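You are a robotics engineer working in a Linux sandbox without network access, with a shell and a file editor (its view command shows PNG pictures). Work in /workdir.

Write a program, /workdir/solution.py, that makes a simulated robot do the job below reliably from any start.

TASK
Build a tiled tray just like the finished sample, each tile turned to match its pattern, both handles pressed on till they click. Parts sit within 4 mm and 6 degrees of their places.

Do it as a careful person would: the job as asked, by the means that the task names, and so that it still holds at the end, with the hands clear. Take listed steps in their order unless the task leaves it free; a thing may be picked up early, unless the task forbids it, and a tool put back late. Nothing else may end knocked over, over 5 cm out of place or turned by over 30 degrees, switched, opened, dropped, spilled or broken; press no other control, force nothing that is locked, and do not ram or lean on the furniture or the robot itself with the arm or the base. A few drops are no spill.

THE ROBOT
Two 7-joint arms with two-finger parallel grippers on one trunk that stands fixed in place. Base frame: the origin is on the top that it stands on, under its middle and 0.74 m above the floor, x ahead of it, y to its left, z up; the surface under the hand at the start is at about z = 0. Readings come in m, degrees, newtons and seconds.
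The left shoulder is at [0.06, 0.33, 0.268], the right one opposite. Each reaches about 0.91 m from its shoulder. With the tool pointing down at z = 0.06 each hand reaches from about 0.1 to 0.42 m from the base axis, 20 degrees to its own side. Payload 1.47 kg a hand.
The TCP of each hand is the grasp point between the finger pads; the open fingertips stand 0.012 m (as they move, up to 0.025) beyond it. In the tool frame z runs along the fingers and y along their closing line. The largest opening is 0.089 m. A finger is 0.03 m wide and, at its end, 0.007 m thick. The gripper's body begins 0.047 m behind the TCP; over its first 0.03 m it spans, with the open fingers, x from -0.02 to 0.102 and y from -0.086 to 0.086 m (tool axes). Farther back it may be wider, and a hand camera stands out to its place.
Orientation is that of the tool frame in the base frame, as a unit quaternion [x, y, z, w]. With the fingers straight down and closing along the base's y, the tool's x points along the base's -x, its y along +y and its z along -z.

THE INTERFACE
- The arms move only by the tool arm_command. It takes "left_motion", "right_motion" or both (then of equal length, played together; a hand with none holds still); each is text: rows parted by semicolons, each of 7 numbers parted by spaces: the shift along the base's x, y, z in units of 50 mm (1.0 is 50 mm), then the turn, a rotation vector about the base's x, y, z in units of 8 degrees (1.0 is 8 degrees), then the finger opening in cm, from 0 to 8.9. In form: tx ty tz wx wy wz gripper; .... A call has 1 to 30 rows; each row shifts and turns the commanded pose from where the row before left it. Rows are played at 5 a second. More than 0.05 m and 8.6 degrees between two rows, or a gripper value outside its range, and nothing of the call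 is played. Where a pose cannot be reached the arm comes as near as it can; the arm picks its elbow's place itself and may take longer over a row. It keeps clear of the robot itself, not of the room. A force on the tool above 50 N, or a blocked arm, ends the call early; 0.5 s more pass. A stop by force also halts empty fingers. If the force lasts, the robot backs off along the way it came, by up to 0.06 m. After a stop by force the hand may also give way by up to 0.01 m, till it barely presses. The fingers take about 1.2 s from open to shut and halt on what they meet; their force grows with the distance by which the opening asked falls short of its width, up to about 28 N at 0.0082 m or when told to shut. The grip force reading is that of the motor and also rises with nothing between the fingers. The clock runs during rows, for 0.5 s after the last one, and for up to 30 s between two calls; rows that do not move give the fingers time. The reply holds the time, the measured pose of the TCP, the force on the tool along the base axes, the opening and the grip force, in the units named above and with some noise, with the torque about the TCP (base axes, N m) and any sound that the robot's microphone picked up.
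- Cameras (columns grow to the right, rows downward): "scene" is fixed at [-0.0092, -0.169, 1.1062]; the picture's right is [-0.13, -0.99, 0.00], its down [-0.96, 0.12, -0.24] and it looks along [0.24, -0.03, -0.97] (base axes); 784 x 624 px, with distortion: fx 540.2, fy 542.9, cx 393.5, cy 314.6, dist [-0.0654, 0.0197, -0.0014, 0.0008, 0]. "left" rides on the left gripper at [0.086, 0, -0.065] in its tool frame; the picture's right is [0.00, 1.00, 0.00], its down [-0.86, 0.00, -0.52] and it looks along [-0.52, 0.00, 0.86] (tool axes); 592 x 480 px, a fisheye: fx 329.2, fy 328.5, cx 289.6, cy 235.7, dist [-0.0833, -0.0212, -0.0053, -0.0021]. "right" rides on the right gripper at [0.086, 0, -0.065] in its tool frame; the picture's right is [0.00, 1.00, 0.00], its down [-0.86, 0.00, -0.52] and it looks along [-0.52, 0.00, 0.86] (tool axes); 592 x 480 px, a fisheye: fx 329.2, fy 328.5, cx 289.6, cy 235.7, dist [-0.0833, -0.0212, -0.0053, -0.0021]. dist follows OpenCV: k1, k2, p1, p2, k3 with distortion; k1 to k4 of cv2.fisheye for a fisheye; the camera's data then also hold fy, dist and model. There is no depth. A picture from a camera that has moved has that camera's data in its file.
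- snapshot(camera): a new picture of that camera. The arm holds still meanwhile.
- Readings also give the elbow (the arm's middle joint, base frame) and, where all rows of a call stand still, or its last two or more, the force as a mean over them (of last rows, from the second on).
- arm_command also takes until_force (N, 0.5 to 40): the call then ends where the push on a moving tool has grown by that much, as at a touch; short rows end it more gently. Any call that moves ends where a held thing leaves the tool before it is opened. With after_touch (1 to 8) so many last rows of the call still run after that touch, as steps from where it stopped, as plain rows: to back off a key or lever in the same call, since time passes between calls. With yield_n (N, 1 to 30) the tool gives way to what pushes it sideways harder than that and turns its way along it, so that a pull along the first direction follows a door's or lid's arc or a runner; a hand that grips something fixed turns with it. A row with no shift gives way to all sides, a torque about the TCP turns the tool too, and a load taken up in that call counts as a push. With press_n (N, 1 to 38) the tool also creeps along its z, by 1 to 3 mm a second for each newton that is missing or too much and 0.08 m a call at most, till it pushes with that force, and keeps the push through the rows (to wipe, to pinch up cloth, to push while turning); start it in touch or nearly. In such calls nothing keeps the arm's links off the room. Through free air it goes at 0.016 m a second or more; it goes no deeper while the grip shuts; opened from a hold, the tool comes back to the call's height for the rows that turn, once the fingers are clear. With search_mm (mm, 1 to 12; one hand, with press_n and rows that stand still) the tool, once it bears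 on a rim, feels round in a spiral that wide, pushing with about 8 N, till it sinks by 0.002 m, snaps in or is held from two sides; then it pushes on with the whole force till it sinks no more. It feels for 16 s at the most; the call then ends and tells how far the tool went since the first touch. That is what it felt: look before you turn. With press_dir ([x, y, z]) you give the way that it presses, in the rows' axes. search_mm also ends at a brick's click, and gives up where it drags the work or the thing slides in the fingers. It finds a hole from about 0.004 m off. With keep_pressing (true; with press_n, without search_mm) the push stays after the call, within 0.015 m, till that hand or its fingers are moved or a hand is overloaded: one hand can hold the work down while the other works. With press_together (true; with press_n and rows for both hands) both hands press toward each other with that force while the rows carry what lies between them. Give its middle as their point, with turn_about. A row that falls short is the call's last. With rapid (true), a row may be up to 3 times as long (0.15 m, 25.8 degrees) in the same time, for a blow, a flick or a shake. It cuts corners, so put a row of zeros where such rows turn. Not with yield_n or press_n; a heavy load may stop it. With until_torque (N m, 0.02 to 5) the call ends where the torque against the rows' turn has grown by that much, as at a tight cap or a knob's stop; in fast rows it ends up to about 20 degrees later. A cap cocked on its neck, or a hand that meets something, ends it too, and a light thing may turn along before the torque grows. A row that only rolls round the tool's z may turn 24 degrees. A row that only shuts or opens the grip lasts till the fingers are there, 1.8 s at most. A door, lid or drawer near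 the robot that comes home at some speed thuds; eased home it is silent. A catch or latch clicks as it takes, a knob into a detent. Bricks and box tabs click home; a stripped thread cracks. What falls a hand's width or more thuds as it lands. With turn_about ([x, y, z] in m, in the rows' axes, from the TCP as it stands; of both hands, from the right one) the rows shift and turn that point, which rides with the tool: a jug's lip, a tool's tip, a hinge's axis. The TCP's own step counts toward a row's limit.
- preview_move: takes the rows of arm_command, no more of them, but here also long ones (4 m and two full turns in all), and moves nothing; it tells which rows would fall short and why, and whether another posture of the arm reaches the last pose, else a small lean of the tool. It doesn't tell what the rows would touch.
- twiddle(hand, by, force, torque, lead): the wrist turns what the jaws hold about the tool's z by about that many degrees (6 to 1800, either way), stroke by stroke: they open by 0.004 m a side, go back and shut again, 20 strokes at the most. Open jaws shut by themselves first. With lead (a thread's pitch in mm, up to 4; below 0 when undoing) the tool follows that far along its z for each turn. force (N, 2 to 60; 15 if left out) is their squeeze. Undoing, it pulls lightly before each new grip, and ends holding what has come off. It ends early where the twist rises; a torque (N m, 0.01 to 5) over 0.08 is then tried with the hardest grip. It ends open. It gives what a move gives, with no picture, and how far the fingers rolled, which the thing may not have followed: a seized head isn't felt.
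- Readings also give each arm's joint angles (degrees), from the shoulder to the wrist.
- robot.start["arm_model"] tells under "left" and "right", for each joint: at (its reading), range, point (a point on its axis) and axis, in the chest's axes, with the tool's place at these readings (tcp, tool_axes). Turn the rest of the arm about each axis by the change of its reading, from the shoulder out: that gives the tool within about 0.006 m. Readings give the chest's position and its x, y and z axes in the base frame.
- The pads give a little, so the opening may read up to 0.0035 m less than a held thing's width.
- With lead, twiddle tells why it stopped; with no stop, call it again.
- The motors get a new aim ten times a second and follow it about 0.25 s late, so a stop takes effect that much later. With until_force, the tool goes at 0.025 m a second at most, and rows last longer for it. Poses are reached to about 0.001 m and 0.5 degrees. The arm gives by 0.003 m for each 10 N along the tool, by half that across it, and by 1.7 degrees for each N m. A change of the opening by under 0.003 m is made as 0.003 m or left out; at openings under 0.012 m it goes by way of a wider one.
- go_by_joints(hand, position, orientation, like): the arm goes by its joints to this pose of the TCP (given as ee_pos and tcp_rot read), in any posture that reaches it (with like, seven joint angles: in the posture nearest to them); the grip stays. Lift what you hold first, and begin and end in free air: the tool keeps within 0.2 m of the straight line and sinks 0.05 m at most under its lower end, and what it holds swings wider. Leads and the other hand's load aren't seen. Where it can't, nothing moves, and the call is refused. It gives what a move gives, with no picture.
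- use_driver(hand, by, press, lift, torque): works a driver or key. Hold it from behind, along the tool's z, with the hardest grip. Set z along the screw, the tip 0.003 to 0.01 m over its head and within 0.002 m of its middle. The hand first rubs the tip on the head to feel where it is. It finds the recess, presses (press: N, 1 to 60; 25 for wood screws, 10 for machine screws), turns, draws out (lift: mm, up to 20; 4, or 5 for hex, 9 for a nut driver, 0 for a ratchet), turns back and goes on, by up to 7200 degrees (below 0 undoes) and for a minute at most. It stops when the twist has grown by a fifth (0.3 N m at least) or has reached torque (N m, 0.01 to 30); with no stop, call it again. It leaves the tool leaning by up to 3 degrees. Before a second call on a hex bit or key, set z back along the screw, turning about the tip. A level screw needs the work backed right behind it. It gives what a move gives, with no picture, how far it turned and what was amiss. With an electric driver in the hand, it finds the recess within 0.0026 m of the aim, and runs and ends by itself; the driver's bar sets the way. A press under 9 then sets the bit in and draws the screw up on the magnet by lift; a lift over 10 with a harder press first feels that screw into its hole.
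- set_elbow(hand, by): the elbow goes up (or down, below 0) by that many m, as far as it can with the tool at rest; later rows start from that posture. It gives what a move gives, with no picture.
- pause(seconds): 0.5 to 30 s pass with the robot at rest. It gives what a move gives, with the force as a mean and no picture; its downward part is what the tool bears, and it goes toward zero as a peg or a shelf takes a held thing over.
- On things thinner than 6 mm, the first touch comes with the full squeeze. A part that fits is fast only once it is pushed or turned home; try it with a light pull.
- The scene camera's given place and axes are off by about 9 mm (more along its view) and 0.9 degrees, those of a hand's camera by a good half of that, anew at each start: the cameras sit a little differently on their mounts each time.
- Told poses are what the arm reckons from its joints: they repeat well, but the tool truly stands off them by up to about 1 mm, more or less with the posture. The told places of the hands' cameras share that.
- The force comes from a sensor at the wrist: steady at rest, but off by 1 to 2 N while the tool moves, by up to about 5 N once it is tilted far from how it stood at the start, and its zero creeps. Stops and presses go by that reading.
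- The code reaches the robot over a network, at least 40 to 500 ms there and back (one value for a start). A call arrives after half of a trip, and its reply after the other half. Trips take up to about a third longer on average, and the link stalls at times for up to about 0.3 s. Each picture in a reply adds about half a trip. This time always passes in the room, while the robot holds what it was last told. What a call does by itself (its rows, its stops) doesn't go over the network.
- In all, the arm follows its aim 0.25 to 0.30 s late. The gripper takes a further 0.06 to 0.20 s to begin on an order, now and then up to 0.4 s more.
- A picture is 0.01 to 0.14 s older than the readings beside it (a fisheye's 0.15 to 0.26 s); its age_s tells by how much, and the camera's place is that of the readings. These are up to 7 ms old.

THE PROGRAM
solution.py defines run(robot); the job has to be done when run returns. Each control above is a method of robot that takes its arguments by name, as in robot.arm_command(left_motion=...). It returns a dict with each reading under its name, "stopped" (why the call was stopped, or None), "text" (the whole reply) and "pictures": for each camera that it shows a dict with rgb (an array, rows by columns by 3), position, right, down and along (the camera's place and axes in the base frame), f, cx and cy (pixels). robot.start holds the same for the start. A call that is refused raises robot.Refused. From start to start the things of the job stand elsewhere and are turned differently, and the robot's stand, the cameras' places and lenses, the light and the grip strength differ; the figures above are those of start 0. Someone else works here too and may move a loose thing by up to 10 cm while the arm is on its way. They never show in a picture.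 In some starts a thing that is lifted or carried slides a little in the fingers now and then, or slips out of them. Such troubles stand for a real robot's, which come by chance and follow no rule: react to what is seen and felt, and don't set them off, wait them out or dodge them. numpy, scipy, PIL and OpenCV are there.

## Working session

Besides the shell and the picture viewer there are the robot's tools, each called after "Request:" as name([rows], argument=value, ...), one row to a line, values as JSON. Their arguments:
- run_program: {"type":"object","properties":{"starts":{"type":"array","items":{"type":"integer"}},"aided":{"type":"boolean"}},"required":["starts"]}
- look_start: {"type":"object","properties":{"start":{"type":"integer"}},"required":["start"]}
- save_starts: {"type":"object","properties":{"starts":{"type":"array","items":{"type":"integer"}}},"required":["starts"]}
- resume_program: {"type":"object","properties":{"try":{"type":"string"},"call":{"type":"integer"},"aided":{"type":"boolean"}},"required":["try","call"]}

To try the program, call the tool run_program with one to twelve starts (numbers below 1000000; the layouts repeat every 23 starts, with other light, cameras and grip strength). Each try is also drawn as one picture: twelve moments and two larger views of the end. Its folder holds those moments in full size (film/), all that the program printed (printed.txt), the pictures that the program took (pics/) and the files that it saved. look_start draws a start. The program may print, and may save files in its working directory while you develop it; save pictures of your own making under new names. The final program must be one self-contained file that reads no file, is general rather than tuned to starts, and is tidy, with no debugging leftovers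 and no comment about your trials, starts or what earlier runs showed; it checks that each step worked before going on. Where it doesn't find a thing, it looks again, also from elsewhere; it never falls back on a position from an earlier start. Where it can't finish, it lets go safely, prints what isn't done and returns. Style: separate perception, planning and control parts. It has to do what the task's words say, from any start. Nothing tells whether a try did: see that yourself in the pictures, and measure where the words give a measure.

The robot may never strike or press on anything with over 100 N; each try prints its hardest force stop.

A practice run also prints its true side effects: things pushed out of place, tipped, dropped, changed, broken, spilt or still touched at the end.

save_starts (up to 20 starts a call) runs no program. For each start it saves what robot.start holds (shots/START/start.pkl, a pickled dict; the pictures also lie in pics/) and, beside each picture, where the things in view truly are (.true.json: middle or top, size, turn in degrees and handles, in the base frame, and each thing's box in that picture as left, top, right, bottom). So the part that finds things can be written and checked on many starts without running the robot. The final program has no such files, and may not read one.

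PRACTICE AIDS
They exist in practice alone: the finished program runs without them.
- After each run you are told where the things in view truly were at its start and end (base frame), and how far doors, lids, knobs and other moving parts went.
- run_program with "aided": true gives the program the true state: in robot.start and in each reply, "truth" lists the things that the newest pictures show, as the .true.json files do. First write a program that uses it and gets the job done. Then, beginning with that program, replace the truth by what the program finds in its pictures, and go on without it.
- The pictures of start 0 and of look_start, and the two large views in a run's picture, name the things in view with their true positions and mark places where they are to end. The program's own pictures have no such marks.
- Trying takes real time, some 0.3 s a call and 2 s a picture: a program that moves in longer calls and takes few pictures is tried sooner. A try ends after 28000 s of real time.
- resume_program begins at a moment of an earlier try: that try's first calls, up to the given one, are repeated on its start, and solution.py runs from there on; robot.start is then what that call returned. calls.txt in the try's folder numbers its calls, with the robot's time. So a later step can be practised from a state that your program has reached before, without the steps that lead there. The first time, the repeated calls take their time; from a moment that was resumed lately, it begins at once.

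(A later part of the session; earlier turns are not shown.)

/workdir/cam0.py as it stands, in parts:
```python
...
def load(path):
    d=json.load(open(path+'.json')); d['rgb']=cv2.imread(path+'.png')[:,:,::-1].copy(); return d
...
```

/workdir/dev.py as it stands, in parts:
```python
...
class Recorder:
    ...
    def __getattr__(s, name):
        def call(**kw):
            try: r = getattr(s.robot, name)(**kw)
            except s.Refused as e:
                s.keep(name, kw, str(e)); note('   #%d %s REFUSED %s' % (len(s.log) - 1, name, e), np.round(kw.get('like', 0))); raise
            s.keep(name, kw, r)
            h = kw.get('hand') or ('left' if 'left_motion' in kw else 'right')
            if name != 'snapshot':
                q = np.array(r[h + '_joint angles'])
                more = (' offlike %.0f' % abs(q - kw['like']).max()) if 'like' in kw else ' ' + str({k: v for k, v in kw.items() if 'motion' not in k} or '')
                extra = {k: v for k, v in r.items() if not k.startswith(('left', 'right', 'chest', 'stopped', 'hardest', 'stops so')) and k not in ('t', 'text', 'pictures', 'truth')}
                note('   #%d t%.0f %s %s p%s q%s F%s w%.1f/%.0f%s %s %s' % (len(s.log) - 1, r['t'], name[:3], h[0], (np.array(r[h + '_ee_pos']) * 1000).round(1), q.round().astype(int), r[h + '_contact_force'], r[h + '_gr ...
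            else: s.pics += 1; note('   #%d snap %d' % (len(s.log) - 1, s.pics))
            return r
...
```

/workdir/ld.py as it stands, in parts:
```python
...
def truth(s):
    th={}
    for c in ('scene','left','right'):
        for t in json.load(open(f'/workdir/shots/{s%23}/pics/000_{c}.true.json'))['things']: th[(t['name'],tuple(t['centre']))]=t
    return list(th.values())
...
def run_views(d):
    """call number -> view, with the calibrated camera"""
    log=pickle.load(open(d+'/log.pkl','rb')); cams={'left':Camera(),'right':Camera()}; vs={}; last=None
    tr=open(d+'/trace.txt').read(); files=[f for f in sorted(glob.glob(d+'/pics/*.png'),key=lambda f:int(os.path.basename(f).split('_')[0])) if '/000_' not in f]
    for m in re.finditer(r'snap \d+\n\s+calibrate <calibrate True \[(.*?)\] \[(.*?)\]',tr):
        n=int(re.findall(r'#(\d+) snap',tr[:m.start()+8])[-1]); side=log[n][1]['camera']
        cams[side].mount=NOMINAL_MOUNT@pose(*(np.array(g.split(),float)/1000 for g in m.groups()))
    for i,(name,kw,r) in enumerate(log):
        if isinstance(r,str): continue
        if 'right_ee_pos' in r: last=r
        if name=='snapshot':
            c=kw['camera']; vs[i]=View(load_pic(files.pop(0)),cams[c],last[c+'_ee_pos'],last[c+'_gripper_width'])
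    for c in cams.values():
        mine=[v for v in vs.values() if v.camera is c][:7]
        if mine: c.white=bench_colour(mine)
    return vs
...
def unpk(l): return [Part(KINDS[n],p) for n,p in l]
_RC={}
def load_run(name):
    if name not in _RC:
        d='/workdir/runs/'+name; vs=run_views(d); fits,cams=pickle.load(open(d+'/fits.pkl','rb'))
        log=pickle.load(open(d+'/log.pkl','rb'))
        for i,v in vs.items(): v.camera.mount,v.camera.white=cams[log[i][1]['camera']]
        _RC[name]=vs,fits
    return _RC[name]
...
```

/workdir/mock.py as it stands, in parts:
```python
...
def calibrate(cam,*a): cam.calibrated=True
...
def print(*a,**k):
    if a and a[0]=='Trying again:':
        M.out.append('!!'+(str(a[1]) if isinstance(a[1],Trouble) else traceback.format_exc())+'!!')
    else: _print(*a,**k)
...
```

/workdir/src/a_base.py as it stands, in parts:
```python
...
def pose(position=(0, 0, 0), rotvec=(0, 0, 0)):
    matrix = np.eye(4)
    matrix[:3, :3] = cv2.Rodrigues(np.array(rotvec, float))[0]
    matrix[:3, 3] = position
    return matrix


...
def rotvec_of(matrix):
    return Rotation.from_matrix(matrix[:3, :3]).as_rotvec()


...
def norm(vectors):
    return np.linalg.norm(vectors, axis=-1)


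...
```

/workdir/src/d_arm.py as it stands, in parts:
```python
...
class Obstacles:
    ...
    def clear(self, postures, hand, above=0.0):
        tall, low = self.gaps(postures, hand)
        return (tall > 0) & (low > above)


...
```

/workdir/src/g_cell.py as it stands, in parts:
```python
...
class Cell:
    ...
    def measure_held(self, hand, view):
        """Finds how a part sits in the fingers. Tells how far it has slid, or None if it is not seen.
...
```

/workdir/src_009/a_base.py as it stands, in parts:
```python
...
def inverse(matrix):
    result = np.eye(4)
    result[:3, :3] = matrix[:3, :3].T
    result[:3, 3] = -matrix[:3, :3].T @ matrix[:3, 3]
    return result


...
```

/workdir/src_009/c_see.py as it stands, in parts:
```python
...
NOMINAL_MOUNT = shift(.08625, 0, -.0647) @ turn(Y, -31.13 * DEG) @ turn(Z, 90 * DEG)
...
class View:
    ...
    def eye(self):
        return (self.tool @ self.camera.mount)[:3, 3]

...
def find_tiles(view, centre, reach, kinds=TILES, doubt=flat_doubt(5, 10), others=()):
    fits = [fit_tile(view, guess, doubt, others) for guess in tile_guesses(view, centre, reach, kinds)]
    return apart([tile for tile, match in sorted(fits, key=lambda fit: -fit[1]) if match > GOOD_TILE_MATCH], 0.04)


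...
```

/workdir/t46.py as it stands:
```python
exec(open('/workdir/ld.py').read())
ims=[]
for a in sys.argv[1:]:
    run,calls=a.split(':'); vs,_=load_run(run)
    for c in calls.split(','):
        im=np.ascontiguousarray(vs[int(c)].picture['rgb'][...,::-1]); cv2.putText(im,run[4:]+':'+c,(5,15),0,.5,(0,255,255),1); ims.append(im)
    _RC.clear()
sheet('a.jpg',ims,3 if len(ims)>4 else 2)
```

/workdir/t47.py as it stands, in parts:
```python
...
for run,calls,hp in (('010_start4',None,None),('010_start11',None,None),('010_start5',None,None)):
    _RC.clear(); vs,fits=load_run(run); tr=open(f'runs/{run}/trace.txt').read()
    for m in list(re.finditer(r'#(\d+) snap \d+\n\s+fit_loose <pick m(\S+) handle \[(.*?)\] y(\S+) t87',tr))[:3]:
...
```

```bash
cd /workdir && grep -v "^   #" runs/010_start15/trace.txt | grep -v tile | cut -c1-150 | head -30; grep "snap" runs/010_start15/trace.txt | head -16 | awk '{printf $1" "}'; python - <<'E'
import pickle
print(pickle.load(open('/workdir/runs/010_start15/fits.pkl','rb'))[1]['right'][1])
for s in (1,3,4,5,11,12,2): print(pickle.load(open(f'/workdir/runs/010_start{s}/fits.pkl','rb'))[1]['right'][1])
E
```

```text
RECOVER 
       calibrate <calibrate True [-4.68  5.34  9.1 ] [ -8.4   17.57 -32.12]
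       take_stock <g missing ['tray bottom']
          rack [  0.   252.25   0.  ] y0.00 t0.0
       take_stock <g missing ['tray bottom']
          rack [  0.   252.25   0.  ] y0.00 t0.0
       take_stock <g missing ['tray bottom']
          rack [  0.   252.25   0.  ] y0.00 t0.0
>>> Trying again: could not find: tray bottom
RECOVER 
       take_stock <g missing ['tray bottom']
          rack [  0.   247.32   0.  ] y0.00 t0.0
       take_stock <g missing ['tray bottom']
          rack [  0.   247.32   0.  ] y0.00 t0.0
       take_stock <g missing ['tray bottom']
          rack [  0.   247.32   0.  ] y0.00 t0.0
>>> Trying again: could not find: tray bottom
RECOVER 
       take_stock <g missing ['tray bottom']
          rack [  0.   247.24   0.  ] y0.00 t0.0
       fit_part <part_in m0.18 moved [0.06 0.06 0.  ] [-0.02  0.   -0.04]
       fit_part <part_in m0.58 moved [ 0.82  0.35 -0.17] [ 0.01 -0.01 -0.04]
       fit_part <part_in m0.07 moved [ 0.5  -0.62  0.03] [-0.01 -0.04 -0.07]
       fit_part <part_in m0.19 moved [-0.03  0.03  0.02] [-0.01 -0.01 -0.06]
       take_stock <g missing ['long rail', 'short rail']
          rack [  0.   247.24   0.  ] y0.00 t0.0
          tray bottom [275.84 -32.42   8.54] y151.21 t0.0
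          loose handle [ 328.27 -526.32   10.25] y-28.64 t87.0
          loose handle [ 325.06 -421.54   40.2 ] y0.91 t0.0
       fit_outlines <fit_tray m0.66 moved [-0.58  3.28  0.26] 0.34
#2 #5 #7 #9 #11 #13 #15 #17 #19 #21 #23 #25 #27 #29 #31 #33 [0.53676474 0.50980395 0.43664214]
[0.58272064 0.5642272  0.4621936 ]
[0.6969421  0.64399517 0.5293965 ]
[0.62714463 0.5935968  0.5336627 ]
[0.56365275 0.54631585 0.4714461 ]
[0.5658395  0.54805267 0.48406866]
[0.696247   0.70116425 0.6522059 ]
[0.60769    0.56099886 0.45627296]
```

```bash
cd /workdir && python t46.py 010_start15:19,21,23,25,27,29
```

```text
(no output)
```

View /workdir/view/a.jpg

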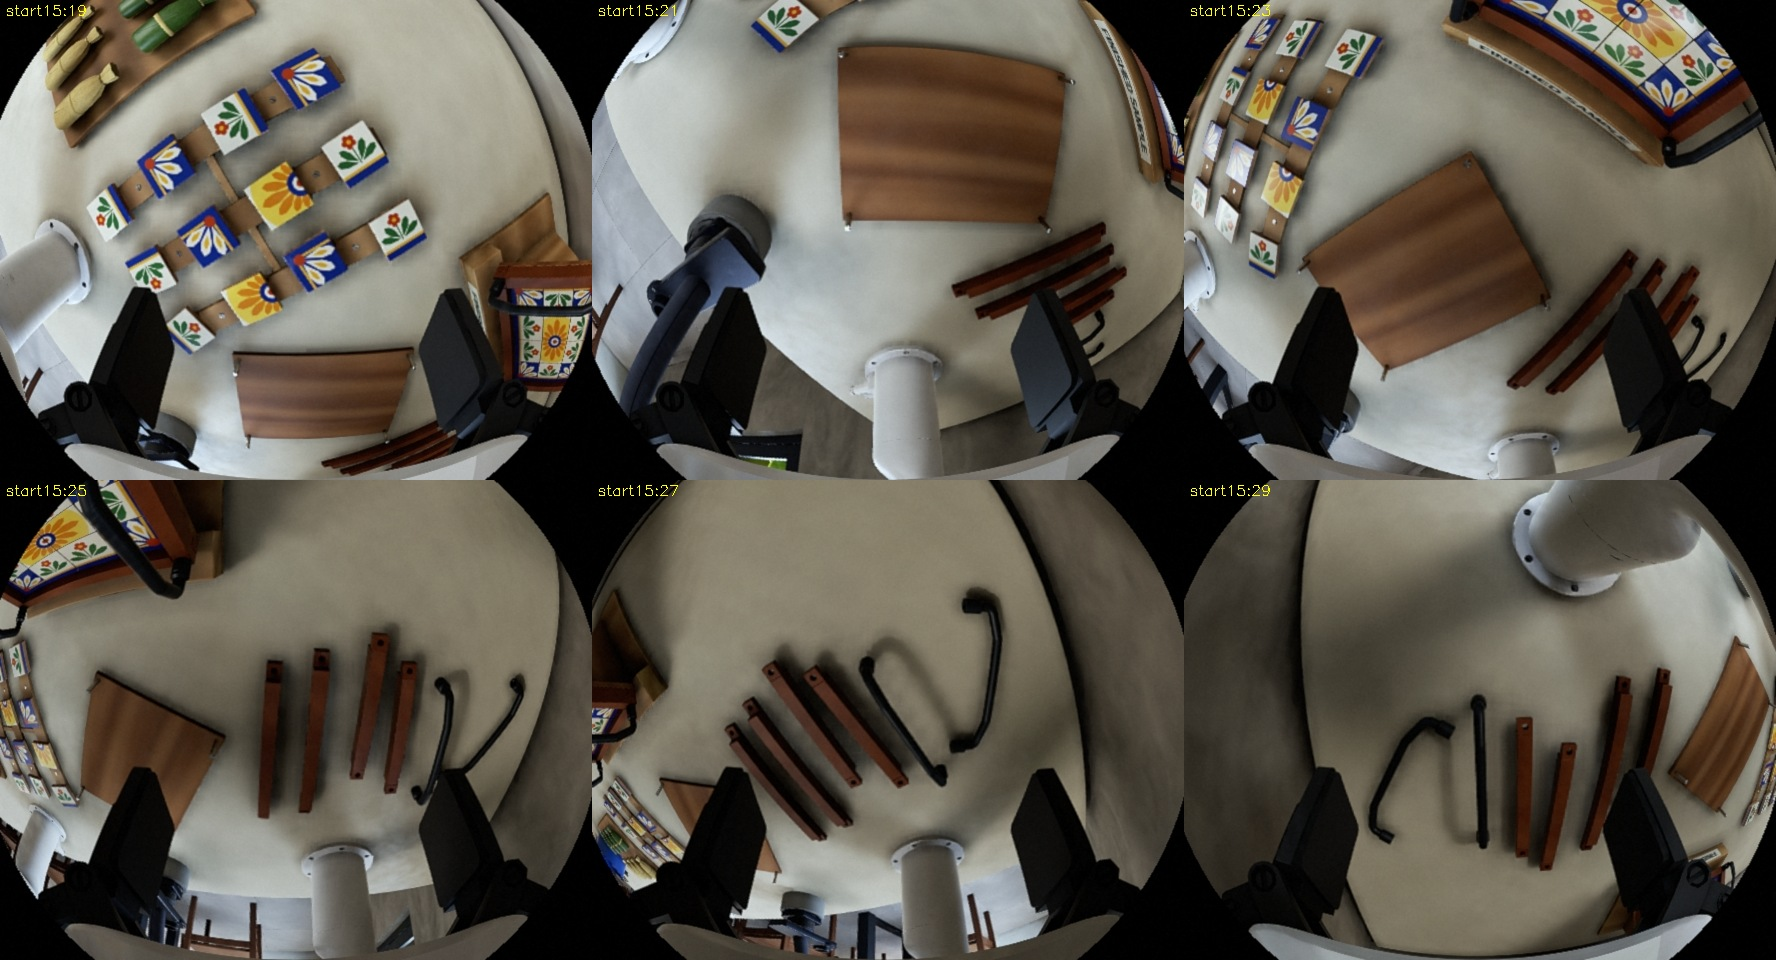

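```bash
cd /workdir && grep -h "calibrate <cal" runs/0{08,09,10}*/trace.txt | cut -c28-100; cat > t48.py <<'E'
exec(open('/workdir/ld.py').read())
for s in (0,1,2,15,16):
    st=pickle.load(open(f'shots/{s}/start.pkl','rb'))
    for h in ('left','right'):
        p=st['pictures'][h]; T=pose(st[h+'_ee_pos'],Rotation.from_quat(st[h+'_tcp_rot']).as_rotvec()); C=np.eye(4); C[:3,:3]=np.array([p['right'],p['down'],p['along']]).T; C[:3,3]=p['position']
        D=inverse(NOMINAL_MOUNT)@inverse(T)@C; print(s,h,D[:3,3]*1e3,rotvec_of(D)*1e3,p['f'],p['fy'],p['cx'],p['cy'],p['dist'])
vs,fits=load_run('010_start15'); views=[vs[i] for i in sorted(vs)][1:7]; print(sorted(vs)[:9])
cam=views[0].camera
for v in views+[vs[i] for i in (17,19,21)]:
    ts=find_tiles(v,np.array([.33,.25,.017]),.2); ts.sort(key=lambda t:(round(t.pose[1,3]/.085),t.pose[0,3]))
    print(v.eye*1e3,' '.join('%.1f,%.1f'%tuple(t.pose[:2,3]*1e3) for t in ts))
print(sorted([(round(t['centre'][1]/.085),t['centre'][:2]) for t in truth(15) if 'tile' in t['name']]))
E
python t48.py
```

```text
 True [-4.45  1.15 -3.23] [ -0.74  13.77 -25.54]
 True [-7.79  0.94 -5.31] [-3.15 -0.15  4.36]
 True [1.4  0.6  2.07] [-3.51 -7.93  9.36]
 True [-3.35  2.95  5.26] [2.84 5.74 6.02]
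 True [-8.42 -0.07 -0.85] [-2.42 -5.27 -1.7 ]
 True [-4.18  0.74 -2.64] [ -1.3   11.87 -23.66]
 True [-7.89  0.94 -5.15] [-2.73  2.12  0.62]
 True [0.6  0.16 4.03] [-2.22 -0.46 -3.1 ]
 True [ 1.   -7.46  3.48] [  1.64  14.22 -11.32]
 True [-3.66  2.03  6.95] [ 0.15  8.88 -4.12]
 True [-0.56  1.41 -8.04] [-2.94  0.59  7.8 ]
 True [ 1.94 -6.08  4.02] [ 1.53  4.4  -8.96]
 True [-3.06  3.08  4.92] [ 3.4  -6.42  1.41]
 True [-4.68  5.34  9.1 ] [ -8.4   17.57 -32.12]
 True [ 0.9   4.43 12.22] [ 5.34  8.65 -6.99]
 True [-1.79 -2.86  5.31] [ 1.36  9.68 -0.37]
 True [-0.22  1.64 -3.78] [-8.95 -2.52 -2.25]
 True [ 0.49 -2.64 -2.17] [-7.39  2.65 -4.35]
0 left [-0.5   0.28  0.99] [ 0.43  1.09 -0.62] 329.2 328.5 289.6 235.7 [-0.08 -0.02 -0.01 -0.  ]
0 right [ 0.1  -2.22 -1.46] [-0.43  0.35 -0.3 ] 329.2 328.5 289.6 235.7 [-0.08 -0.02 -0.01 -0.  ]
1 left [0.5  0.42 0.37] [1.29 0.4  1.29] 329.2 328.5 289.6 235.7 [-0.08 -0.02 -0.01 -0.  ]
1 right [-1.63 -0.37 -0.46] [ 0.62 -0.44  1.66] 329.2 328.5 289.6 235.7 [-0.08 -0.02 -0.01 -0.  ]
2 left [-0.8  -0.42  0.5 ] [-0.16  0.94  0.11] 329.2 328.5 289.6 235.7 [-0.08 -0.02 -0.01 -0.  ]
2 right [ 1.62 -1.02 -0.73] [ 0.66  1.76 -0.48] 329.2 328.5 289.6 235.7 [-0.08 -0.02 -0.01 -0.  ]
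15 left [ 0.9  -0.44  0.44] [-0.82 -0.51  0.34] 329.2 328.5 289.6 235.7 [-0.08 -0.02 -0.01 -0.  ]
15 right [-1.5   0.39  0.23] [ 0.12 -0.31  0.51] 329.2 328.5 289.6 235.7 [-0.08 -0.02 -0.01 -0.  ]
16 left [-0.7  -0.63  0.23] [-0.35 -1.34  0.86] 329.2 328.5 289.6 235.7 [-0.08 -0.02 -0.01 -0.  ]
16 right [2.44 0.05 0.02] [-1.54 -0.09  2.43] 329.2 328.5 289.6 235.7 [-0.08 -0.02 -0.01 -0.  ]
[2, 5, 7, 9, 11, 13, 15, 17, 19]
[237.49 158.8  153.11] 286.3,164.1 367.1,171.1 281.8,247.7 366.9,250.3 453.3,252.9
[290.46 179.87 153.81] 192.2,160.9 286.5,164.4 367.4,171.3 197.3,246.0
[311.63 126.69 154.04] 192.5,160.3 286.7,164.1 367.7,171.3 282.1,248.2 367.1,250.5 279.9,334.6
[279.45 103.22 153.61] 192.3,159.9 286.5,163.9 367.5,171.2 460.8,161.7 281.8,247.3 453.5,253.2 187.8,330.2 279.5,334.3
[223.48 166.58 200.79] 192.0,160.8 286.2,164.5 366.9,171.5 460.7,161.6 281.7,248.1 366.9,250.7 453.2,253.1 364.7,337.8 446.1,343.1
[307.78 210.75 258.22] 192.0,160.6 286.5,164.4 367.5,171.7 461.0,161.9 196.9,245.8 281.8,248.1 187.9,330.2
[246.56 284.29 331.7 ] 195.8,161.8 290.1,165.0 371.1,172.0 464.9,161.4 201.1,246.9 285.8,248.9 371.1,250.9 457.7,253.1 192.6,331.4 283.9,335.7 369.1,337.9 450.5,343.0
[404.98 289.28 330.88] 196.9,156.7 290.9,160.3 372.2,167.5 465.4,157.2 286.8,244.1 371.4,246.3 457.8,248.9 193.3,326.2 284.7,330.7 369.1,333.2 450.3,338.4
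[246.95  72.11 316.33] 188.6,160.2
[(2, [0.193, 0.163]), (2, [0.287, 0.164]), (2, [0.368, 0.169]), (2, [0.461, 0.156]), (3, [0.2, 0.248]), (3, [0.285, 0.248]), (3, [0.37, 0.248]), (3, [0.457, 0.248]), (4, [0.194, 0.333]), (4, [0.285, 0.335]), (4, [0.37, 0.335]), (4, [0.452, 0.338])]
```

```bash
cd /workdir && cat > t49.py <<'E'
exec(open('/workdir/ld.py').read())
_ls=least_squares; last=[None]
def least_squares(*a,**k):
    last[0]=_ls(*a,**k); return last[0]
for run in sys.argv[1:]:
    _RC.clear(); vs,fits=load_run(run); ks=sorted(vs); tr=open(f'runs/{run}/trace.txt').read()
    n=int(re.findall(r'#(\d+) snap',tr[:tr.index('calibrate <')])[-1]); views=[vs[k] for k in ks if k<=n and vs[k].camera is vs[n].camera]; more=[vs[k] for k in ks if k>n][:3]
    cam=views[0].camera; ry=unpk(fits[0][2]['scenery'])[0].pose[1,3]
    for use in (views,views+more):
        cam.mount=NOMINAL_MOUNT; calibrate(cam,use,np.array([.33,ry,.017])); J=last[0].jac; sd=np.sqrt(np.diag(np.linalg.inv(J.T@J)))[:7]*.5*1e3
        D=inverse(NOMINAL_MOUNT)@cam.mount; print(run,'ry %.2f'%ry,len(use),D[:3,3]*1e3,rotvec_of(D)*1e3,'sd',sd,'res %.2f'%np.median(norm(last[0].fun[:-7].reshape(-1,2))))
    m=re.findall(r'PICK right (?:long|short).*\n(?:(?!PICK).*\n)*?\s+fit_part <measure_held.*\n\s+fit_part <measure_held m\S+ moved \[(.*?)\] \[(.*?)\]',tr)
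    print('     held y, yaw(mrad):',' '.join('%.1f/%.0f'%(float(a.split()[1]),float(b.split()[2])*17.45) for a,b in m[:6]))
E
python t49.py 010_start{15,3,1,12,11} 009_start20
```

```text
010_start15 ry 0.25 6 [-4.67  5.35  9.11] [ -8.25  17.79 -32.98] sd [0.3  0.46 0.86 1.6  3.08 6.06 0.5 ] res 0.19
010_start15 ry 0.25 9 [-3.62  5.    9.62] [ -9.11   4.73 -10.28] sd [0.2  0.39 0.46 1.27 0.87 1.18 0.5 ] res 0.31
     held y, yaw(mrad): 
010_start3 ry 0.25 6 [-1.77 -2.83  5.28] [ 1.44  9.87 -1.75] sd [0.31 0.41 0.83 1.39 2.83 5.61 0.5 ] res 0.17
010_start3 ry 0.25 9 [-1.44 -2.68  4.63] [1.44 6.15 6.12] sd [0.19 0.36 0.43 1.07 0.77 0.99 0.5 ] res 0.18
     held y, yaw(mrad): 0.4/-6 0.4/-5 0.4/-7 0.7/-6 0.3/-8 0.3/-7
010_start1 ry 0.25 6 [-0.52  1.46 -8.37] [-2.75  0.29  7.88] sd [0.45 0.57 1.1  2.17 3.6  6.94 0.5 ] res 0.31
010_start1 ry 0.25 9 [-1.27  0.97 -8.15] [-5.16  7.44 -5.33] sd [0.24 0.42 0.46 1.3  0.91 1.15 0.49] res 0.34
     held y, yaw(mrad): -0.3/9 -0.3/7 -0.1/10 0.0/0 -0.3/9 -0.2/10
010_start12 ry 0.26 6 [-3.11  2.99  5.01] [ 3.27 -6.96  4.33] sd [0.3  0.47 0.85 1.66 2.94 5.9  0.5 ] res 0.21
010_start12 ry 0.26 9 [-3.21  3.11  4.28] [ 2.5  -5.93  2.52] sd [0.19 0.44 0.49 1.16 0.8  1.16 0.62] res 0.29
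     held y, yaw(mrad): 0.1/-0 -0.0/1 -0.0/1 0.2/2 0.0/0 0.1/0
010_start11 ry 0.35 6 [ 1.99 -6.07  4.22] [ 1.75  3.81 -7.83] sd [0.31 0.3  0.81 1.24 2.26 3.82 0.36] res 0.29
010_start11 ry 0.35 9 [ 2.06 -5.9   3.5 ] [ 1.96  1.9  -0.93] sd [0.17 0.26 0.38 0.79 0.61 0.87 0.37] res 0.22
     held y, yaw(mrad): 0.5/-6 0.2/-4 0.4/-7 0.4/-7 0.4/-6
009_start20 ry -0.16 6 [-7.92  0.95 -5.15] [-2.7   2.35  0.46] sd [0.28 0.35 0.77 1.05 2.37 5.16 0.5 ] res 0.23
009_start20 ry -0.16 9 [-7.97  1.31 -5.9 ] [-2.12  2.71 -0.37] sd [0.17 0.38 0.51 0.78 0.72 0.98 0.59] res 0.28
     held y, yaw(mrad): 
```

```bash
cd /workdir && n=$(grep -n "did not stay" runs/010_start2/trace.txt | head -1 | cut -d: -f1); sed -n "$((n-34)),$((n+200))p" runs/010_start2/trace.txt | grep -v "tile\|snap\| go_ " | cut -c1-170 | head -70; grep -B8 "not in the right hand" runs/010_start2/trace.txt | grep -v "snap" | cut -c1-220
```

```text
       feel <slip_on_pins [-0.02 -0.51  1.15] [-0.01 -0.13  0.17]
   #261 t421 arm r p[433.8 -12.1  45.1] q[ 34  20   6 124  -4  36 -57] F[0.4, -0.3, 0.3] w16.0/26 {'until_force': 5}  
       feel <slip_on_pins [ 0.28 -0.21  0.25] [-0.01 -0.13  0.17]
   #262 t422 arm r p[433.8 -12.2  45.1] q[ 34  20   6 124  -4  36 -57] F[0.4, -0.3, 0.5] w22.0/0   
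   #263 t424 arm r p[434.  -12.5 100.8] q[ 34  14   7 122  -3  44 -58] F[0.4, -0.4, 0.7] w22.0/0   
FILL short rail [-109.5    0. ] cpu 82
SHIFT_ASIDE 
PICK right short rail [ 353.59 -232.28    9.79] y56.63 t180.0 cost 0.5 tilt 0 roll 180 along -1 open 28
   #264 t425 arm r p[434.  -12.5 100.4] q[ 34  14   7 122  -3  44 -58] F[0.3, -0.4, 0.5] w28.0/0   
       fit_loose <pick m0.91 short rail [ 353.39 -232.17    9.85] y56.80 t180.0 moved [-0.2   0.11  0.06]
   #267 t429 arm r p[ 353.7 -232.3   53.6] q[ 21 -10  -3 161  -2  28 -37] F[0.3, -0.3, 0.5] w28.0/0   
   #268 t430 arm r p[ 354.2 -231.9   31.9] q[ 22  -4  -3 162  -1  23 -37] F[0.6, -0.1, 0.5] w28.0/0 {'until_force': 4}  
       feel <come_down [ 0.53 -0.14  0.36] [-0.28 -0.01 -0.08]
   #269 t432 arm r p[ 354.1 -231.9   31.8] q[ 22  -4  -3 162  -1  23 -37] F[0.5, -0.2, 0.5] w16.0/25   
   #270 t433 arm r p[ 353.8 -231.9   86.2] q[ 24 -16  -6 160  -3  36 -36] F[0.4, -0.4, 0.1] w16.0/25   
       fit_part <measure_held m1.00 moved [-0.14  0.27 -1.32] [-0.28 -1.27 -0.25]
       fit_part <measure_held m1.00 moved [-0.26  0.07  0.01] [ 0.02 -0.03 -0.11]
SET_DOWN 
   #274 t439 arm r p[ 429.1 -310.7   59.9] q[  23   26    8  128  -53   80 -111] F[0.2, -0.4, 0.8] w16.0/25   
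   #275 t441 arm r p[ 429.8 -310.8   33. ] q[  23   30    8  126  -54   78 -109] F[0.4, -0.4, 0.9] w16.0/25 {'until_force': 5}  
       feel <set_down [ 0.72 -0.24 -0.15] [-0.01  0.09 -0.06]
   #276 t443 arm r p[ 430.  -312.8   34.9] q[  23   30    8  127  -54   78 -109] F[-0.5, -3.3, 6.2] w22.8/0   
   #277 t444 arm r p[ 428.9 -284.    47.3] q[  25   30   10  124  -52   82 -110] F[0.3, -0.6, 1.0] w23.9/0   
   #278 t445 arm r p[ 428.2 -284.5   83.2] q[  25   24   10  125  -50   84 -113] F[0.3, -0.4, 1.2] w23.9/0   
       fit_loose <set_down m0.61 short rail [ 433.27 -337.37   10.12] y179.25 t0.0 moved [ 2.58 -7.13  0.12]
>>> Trying again: a short rail did not stay as it was set down
RECOVER 
   #283 t452 arm r p[ 423.7 -342.8  165.5] q[  5 -16  -6 144  -2  51 -60] F[0.4, -0.4, 0.4] w88.8/0   
       fit_outlines <fit_tray m0.95 moved [ 1.08  0.31 -0.01] 0.03
       take_stock <g missing []
          rack [  0.   243.65   0.  ] y0.00 t0.0
          tray bottom [326.88 -31.23   7.99] y10.05 t0.0
          long rail [312.14  51.97  17.99] y10.05 t0.0
          long rail [ 341.63 -114.43   17.98] y10.05 t0.0
          short rail [434.7  -12.12  17.92] y100.05 t0.0
          loose short rail [ 429.92 -338.29    9.94] y-0.77 t180.0
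          loose handle [ 320.2  -429.63   39.97] y-0.01 t0.0
          loose handle [ 351.   -551.42    9.69] y-123.05 t87.0
FILL short rail [-109.5    0. ] cpu 101
SHIFT_ASIDE 
PICK right short rail [ 429.92 -338.29    9.94] y-0.77 t180.0 cost 1.1 tilt 0 roll 180 along -1 open 28
   #300 t491 arm r p[ 236.5 -257.3  254.5] q[   8  -50    2  151   11   91 -143] F[0.6, -0.3, 0.1] w28.4/0   
       fit_loose <pick m0.00 short rail [ 429.81 -338.34   10.  ] y-0.77 t180.0 moved [-0.11 -0.05  0.06]
       fit_loose <pick m0.04 short rail [ 429.85 -346.96    9.98] y-0.73 t180.0 moved [-0.08 -8.67  0.04]
>>> Trying again: a short rail is no longer where it was
>>> cpu 102 pics 93
   #33 t74 go_ r p[ 391.  -287.3   86.7] q[  5 -11   2 155   1  36   6] F[-0.2, 0.1, 0.2] w28.0/0 offlike 1  
       fit_loose <pick m1.00 long rail [ 365.45 -288.08   10.05] y1.05 t0.0 moved [-0.08 -0.24  0.12]
   #35 t75 arm r p[ 390.8 -288.1   53.6] q[  5  -5   2 157   0  29   6] F[0.0, 0.1, 0.2] w28.0/0   
   #36 t77 arm r p[ 391.3 -288.    31.2] q[  5   0   2 157   0  24   6] F[0.0, 0.0, -0.1] w28.0/0 {'until_force': 4}  
       feel <come_down [ 0.35 -0.38 -0.53] [-0.01  0.11  0.09]
   #37 t79 arm r p[ 391.2 -288.    31.2] q[  5   0   2 157   0  24   6] F[0.4, -0.3, 0.2] w16.0/26   
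   #38 t80 arm r p[ 391.1 -287.3   86.5] q[  5 -11   2 155   1  36   6] F[-0.2, 0.0, -0.2] w5.6/0  stopped in row 4 (right hand): the held thing left the tool; the commanded pose is now the measured one 
>>> Trying again: a long rail is not in the right hand
--
       fit_loose <pick m1.00 short rail [ 353.07 -379.44    9.51] y0.57 t0.0 moved [-0.93 -0.35 -0.31]
   #226 t349 arm r p[ 353.6 -379.4   53. ] q[-14 -12   5 164   2  28 -12] F[0.1, -0.2, 0.6] w28.0/0   
   #227 t351 arm r p[ 353.8 -379.5   31. ] q[-14  -6   5 164   2  22 -11] F[0.3, -0.2, 0.7] w28.0/0 {'until_force': 4}  
       feel <come_down [ 0.23 -0.06 -0.2 ] [ 0.12 -0.11 -0.23]
   #228 t353 arm r p[ 353.8 -379.5   31.1] q[-14  -6   5 164   2  22 -11] F[0.5, -0.2, 0.8] w16.0/25   
   #229 t354 arm r p[ 353.3 -380.    86.1] q[-14 -19   4 162   2  36 -12] F[0.1, -0.2, 0.2] w16.0/25   
MOUNT 
   #230 t356 go_ r p[ 378.7 -250.4  109.7] q[ 10 -16   4 155   0  41 -36] F[0.2, -0.2, 0.4] w6.0/0 offlike 0 stopped (right hand): the held thing left the tool; the commanded pose is now the measured one 
>>> Trying again: a short rail is not in the right hand
```

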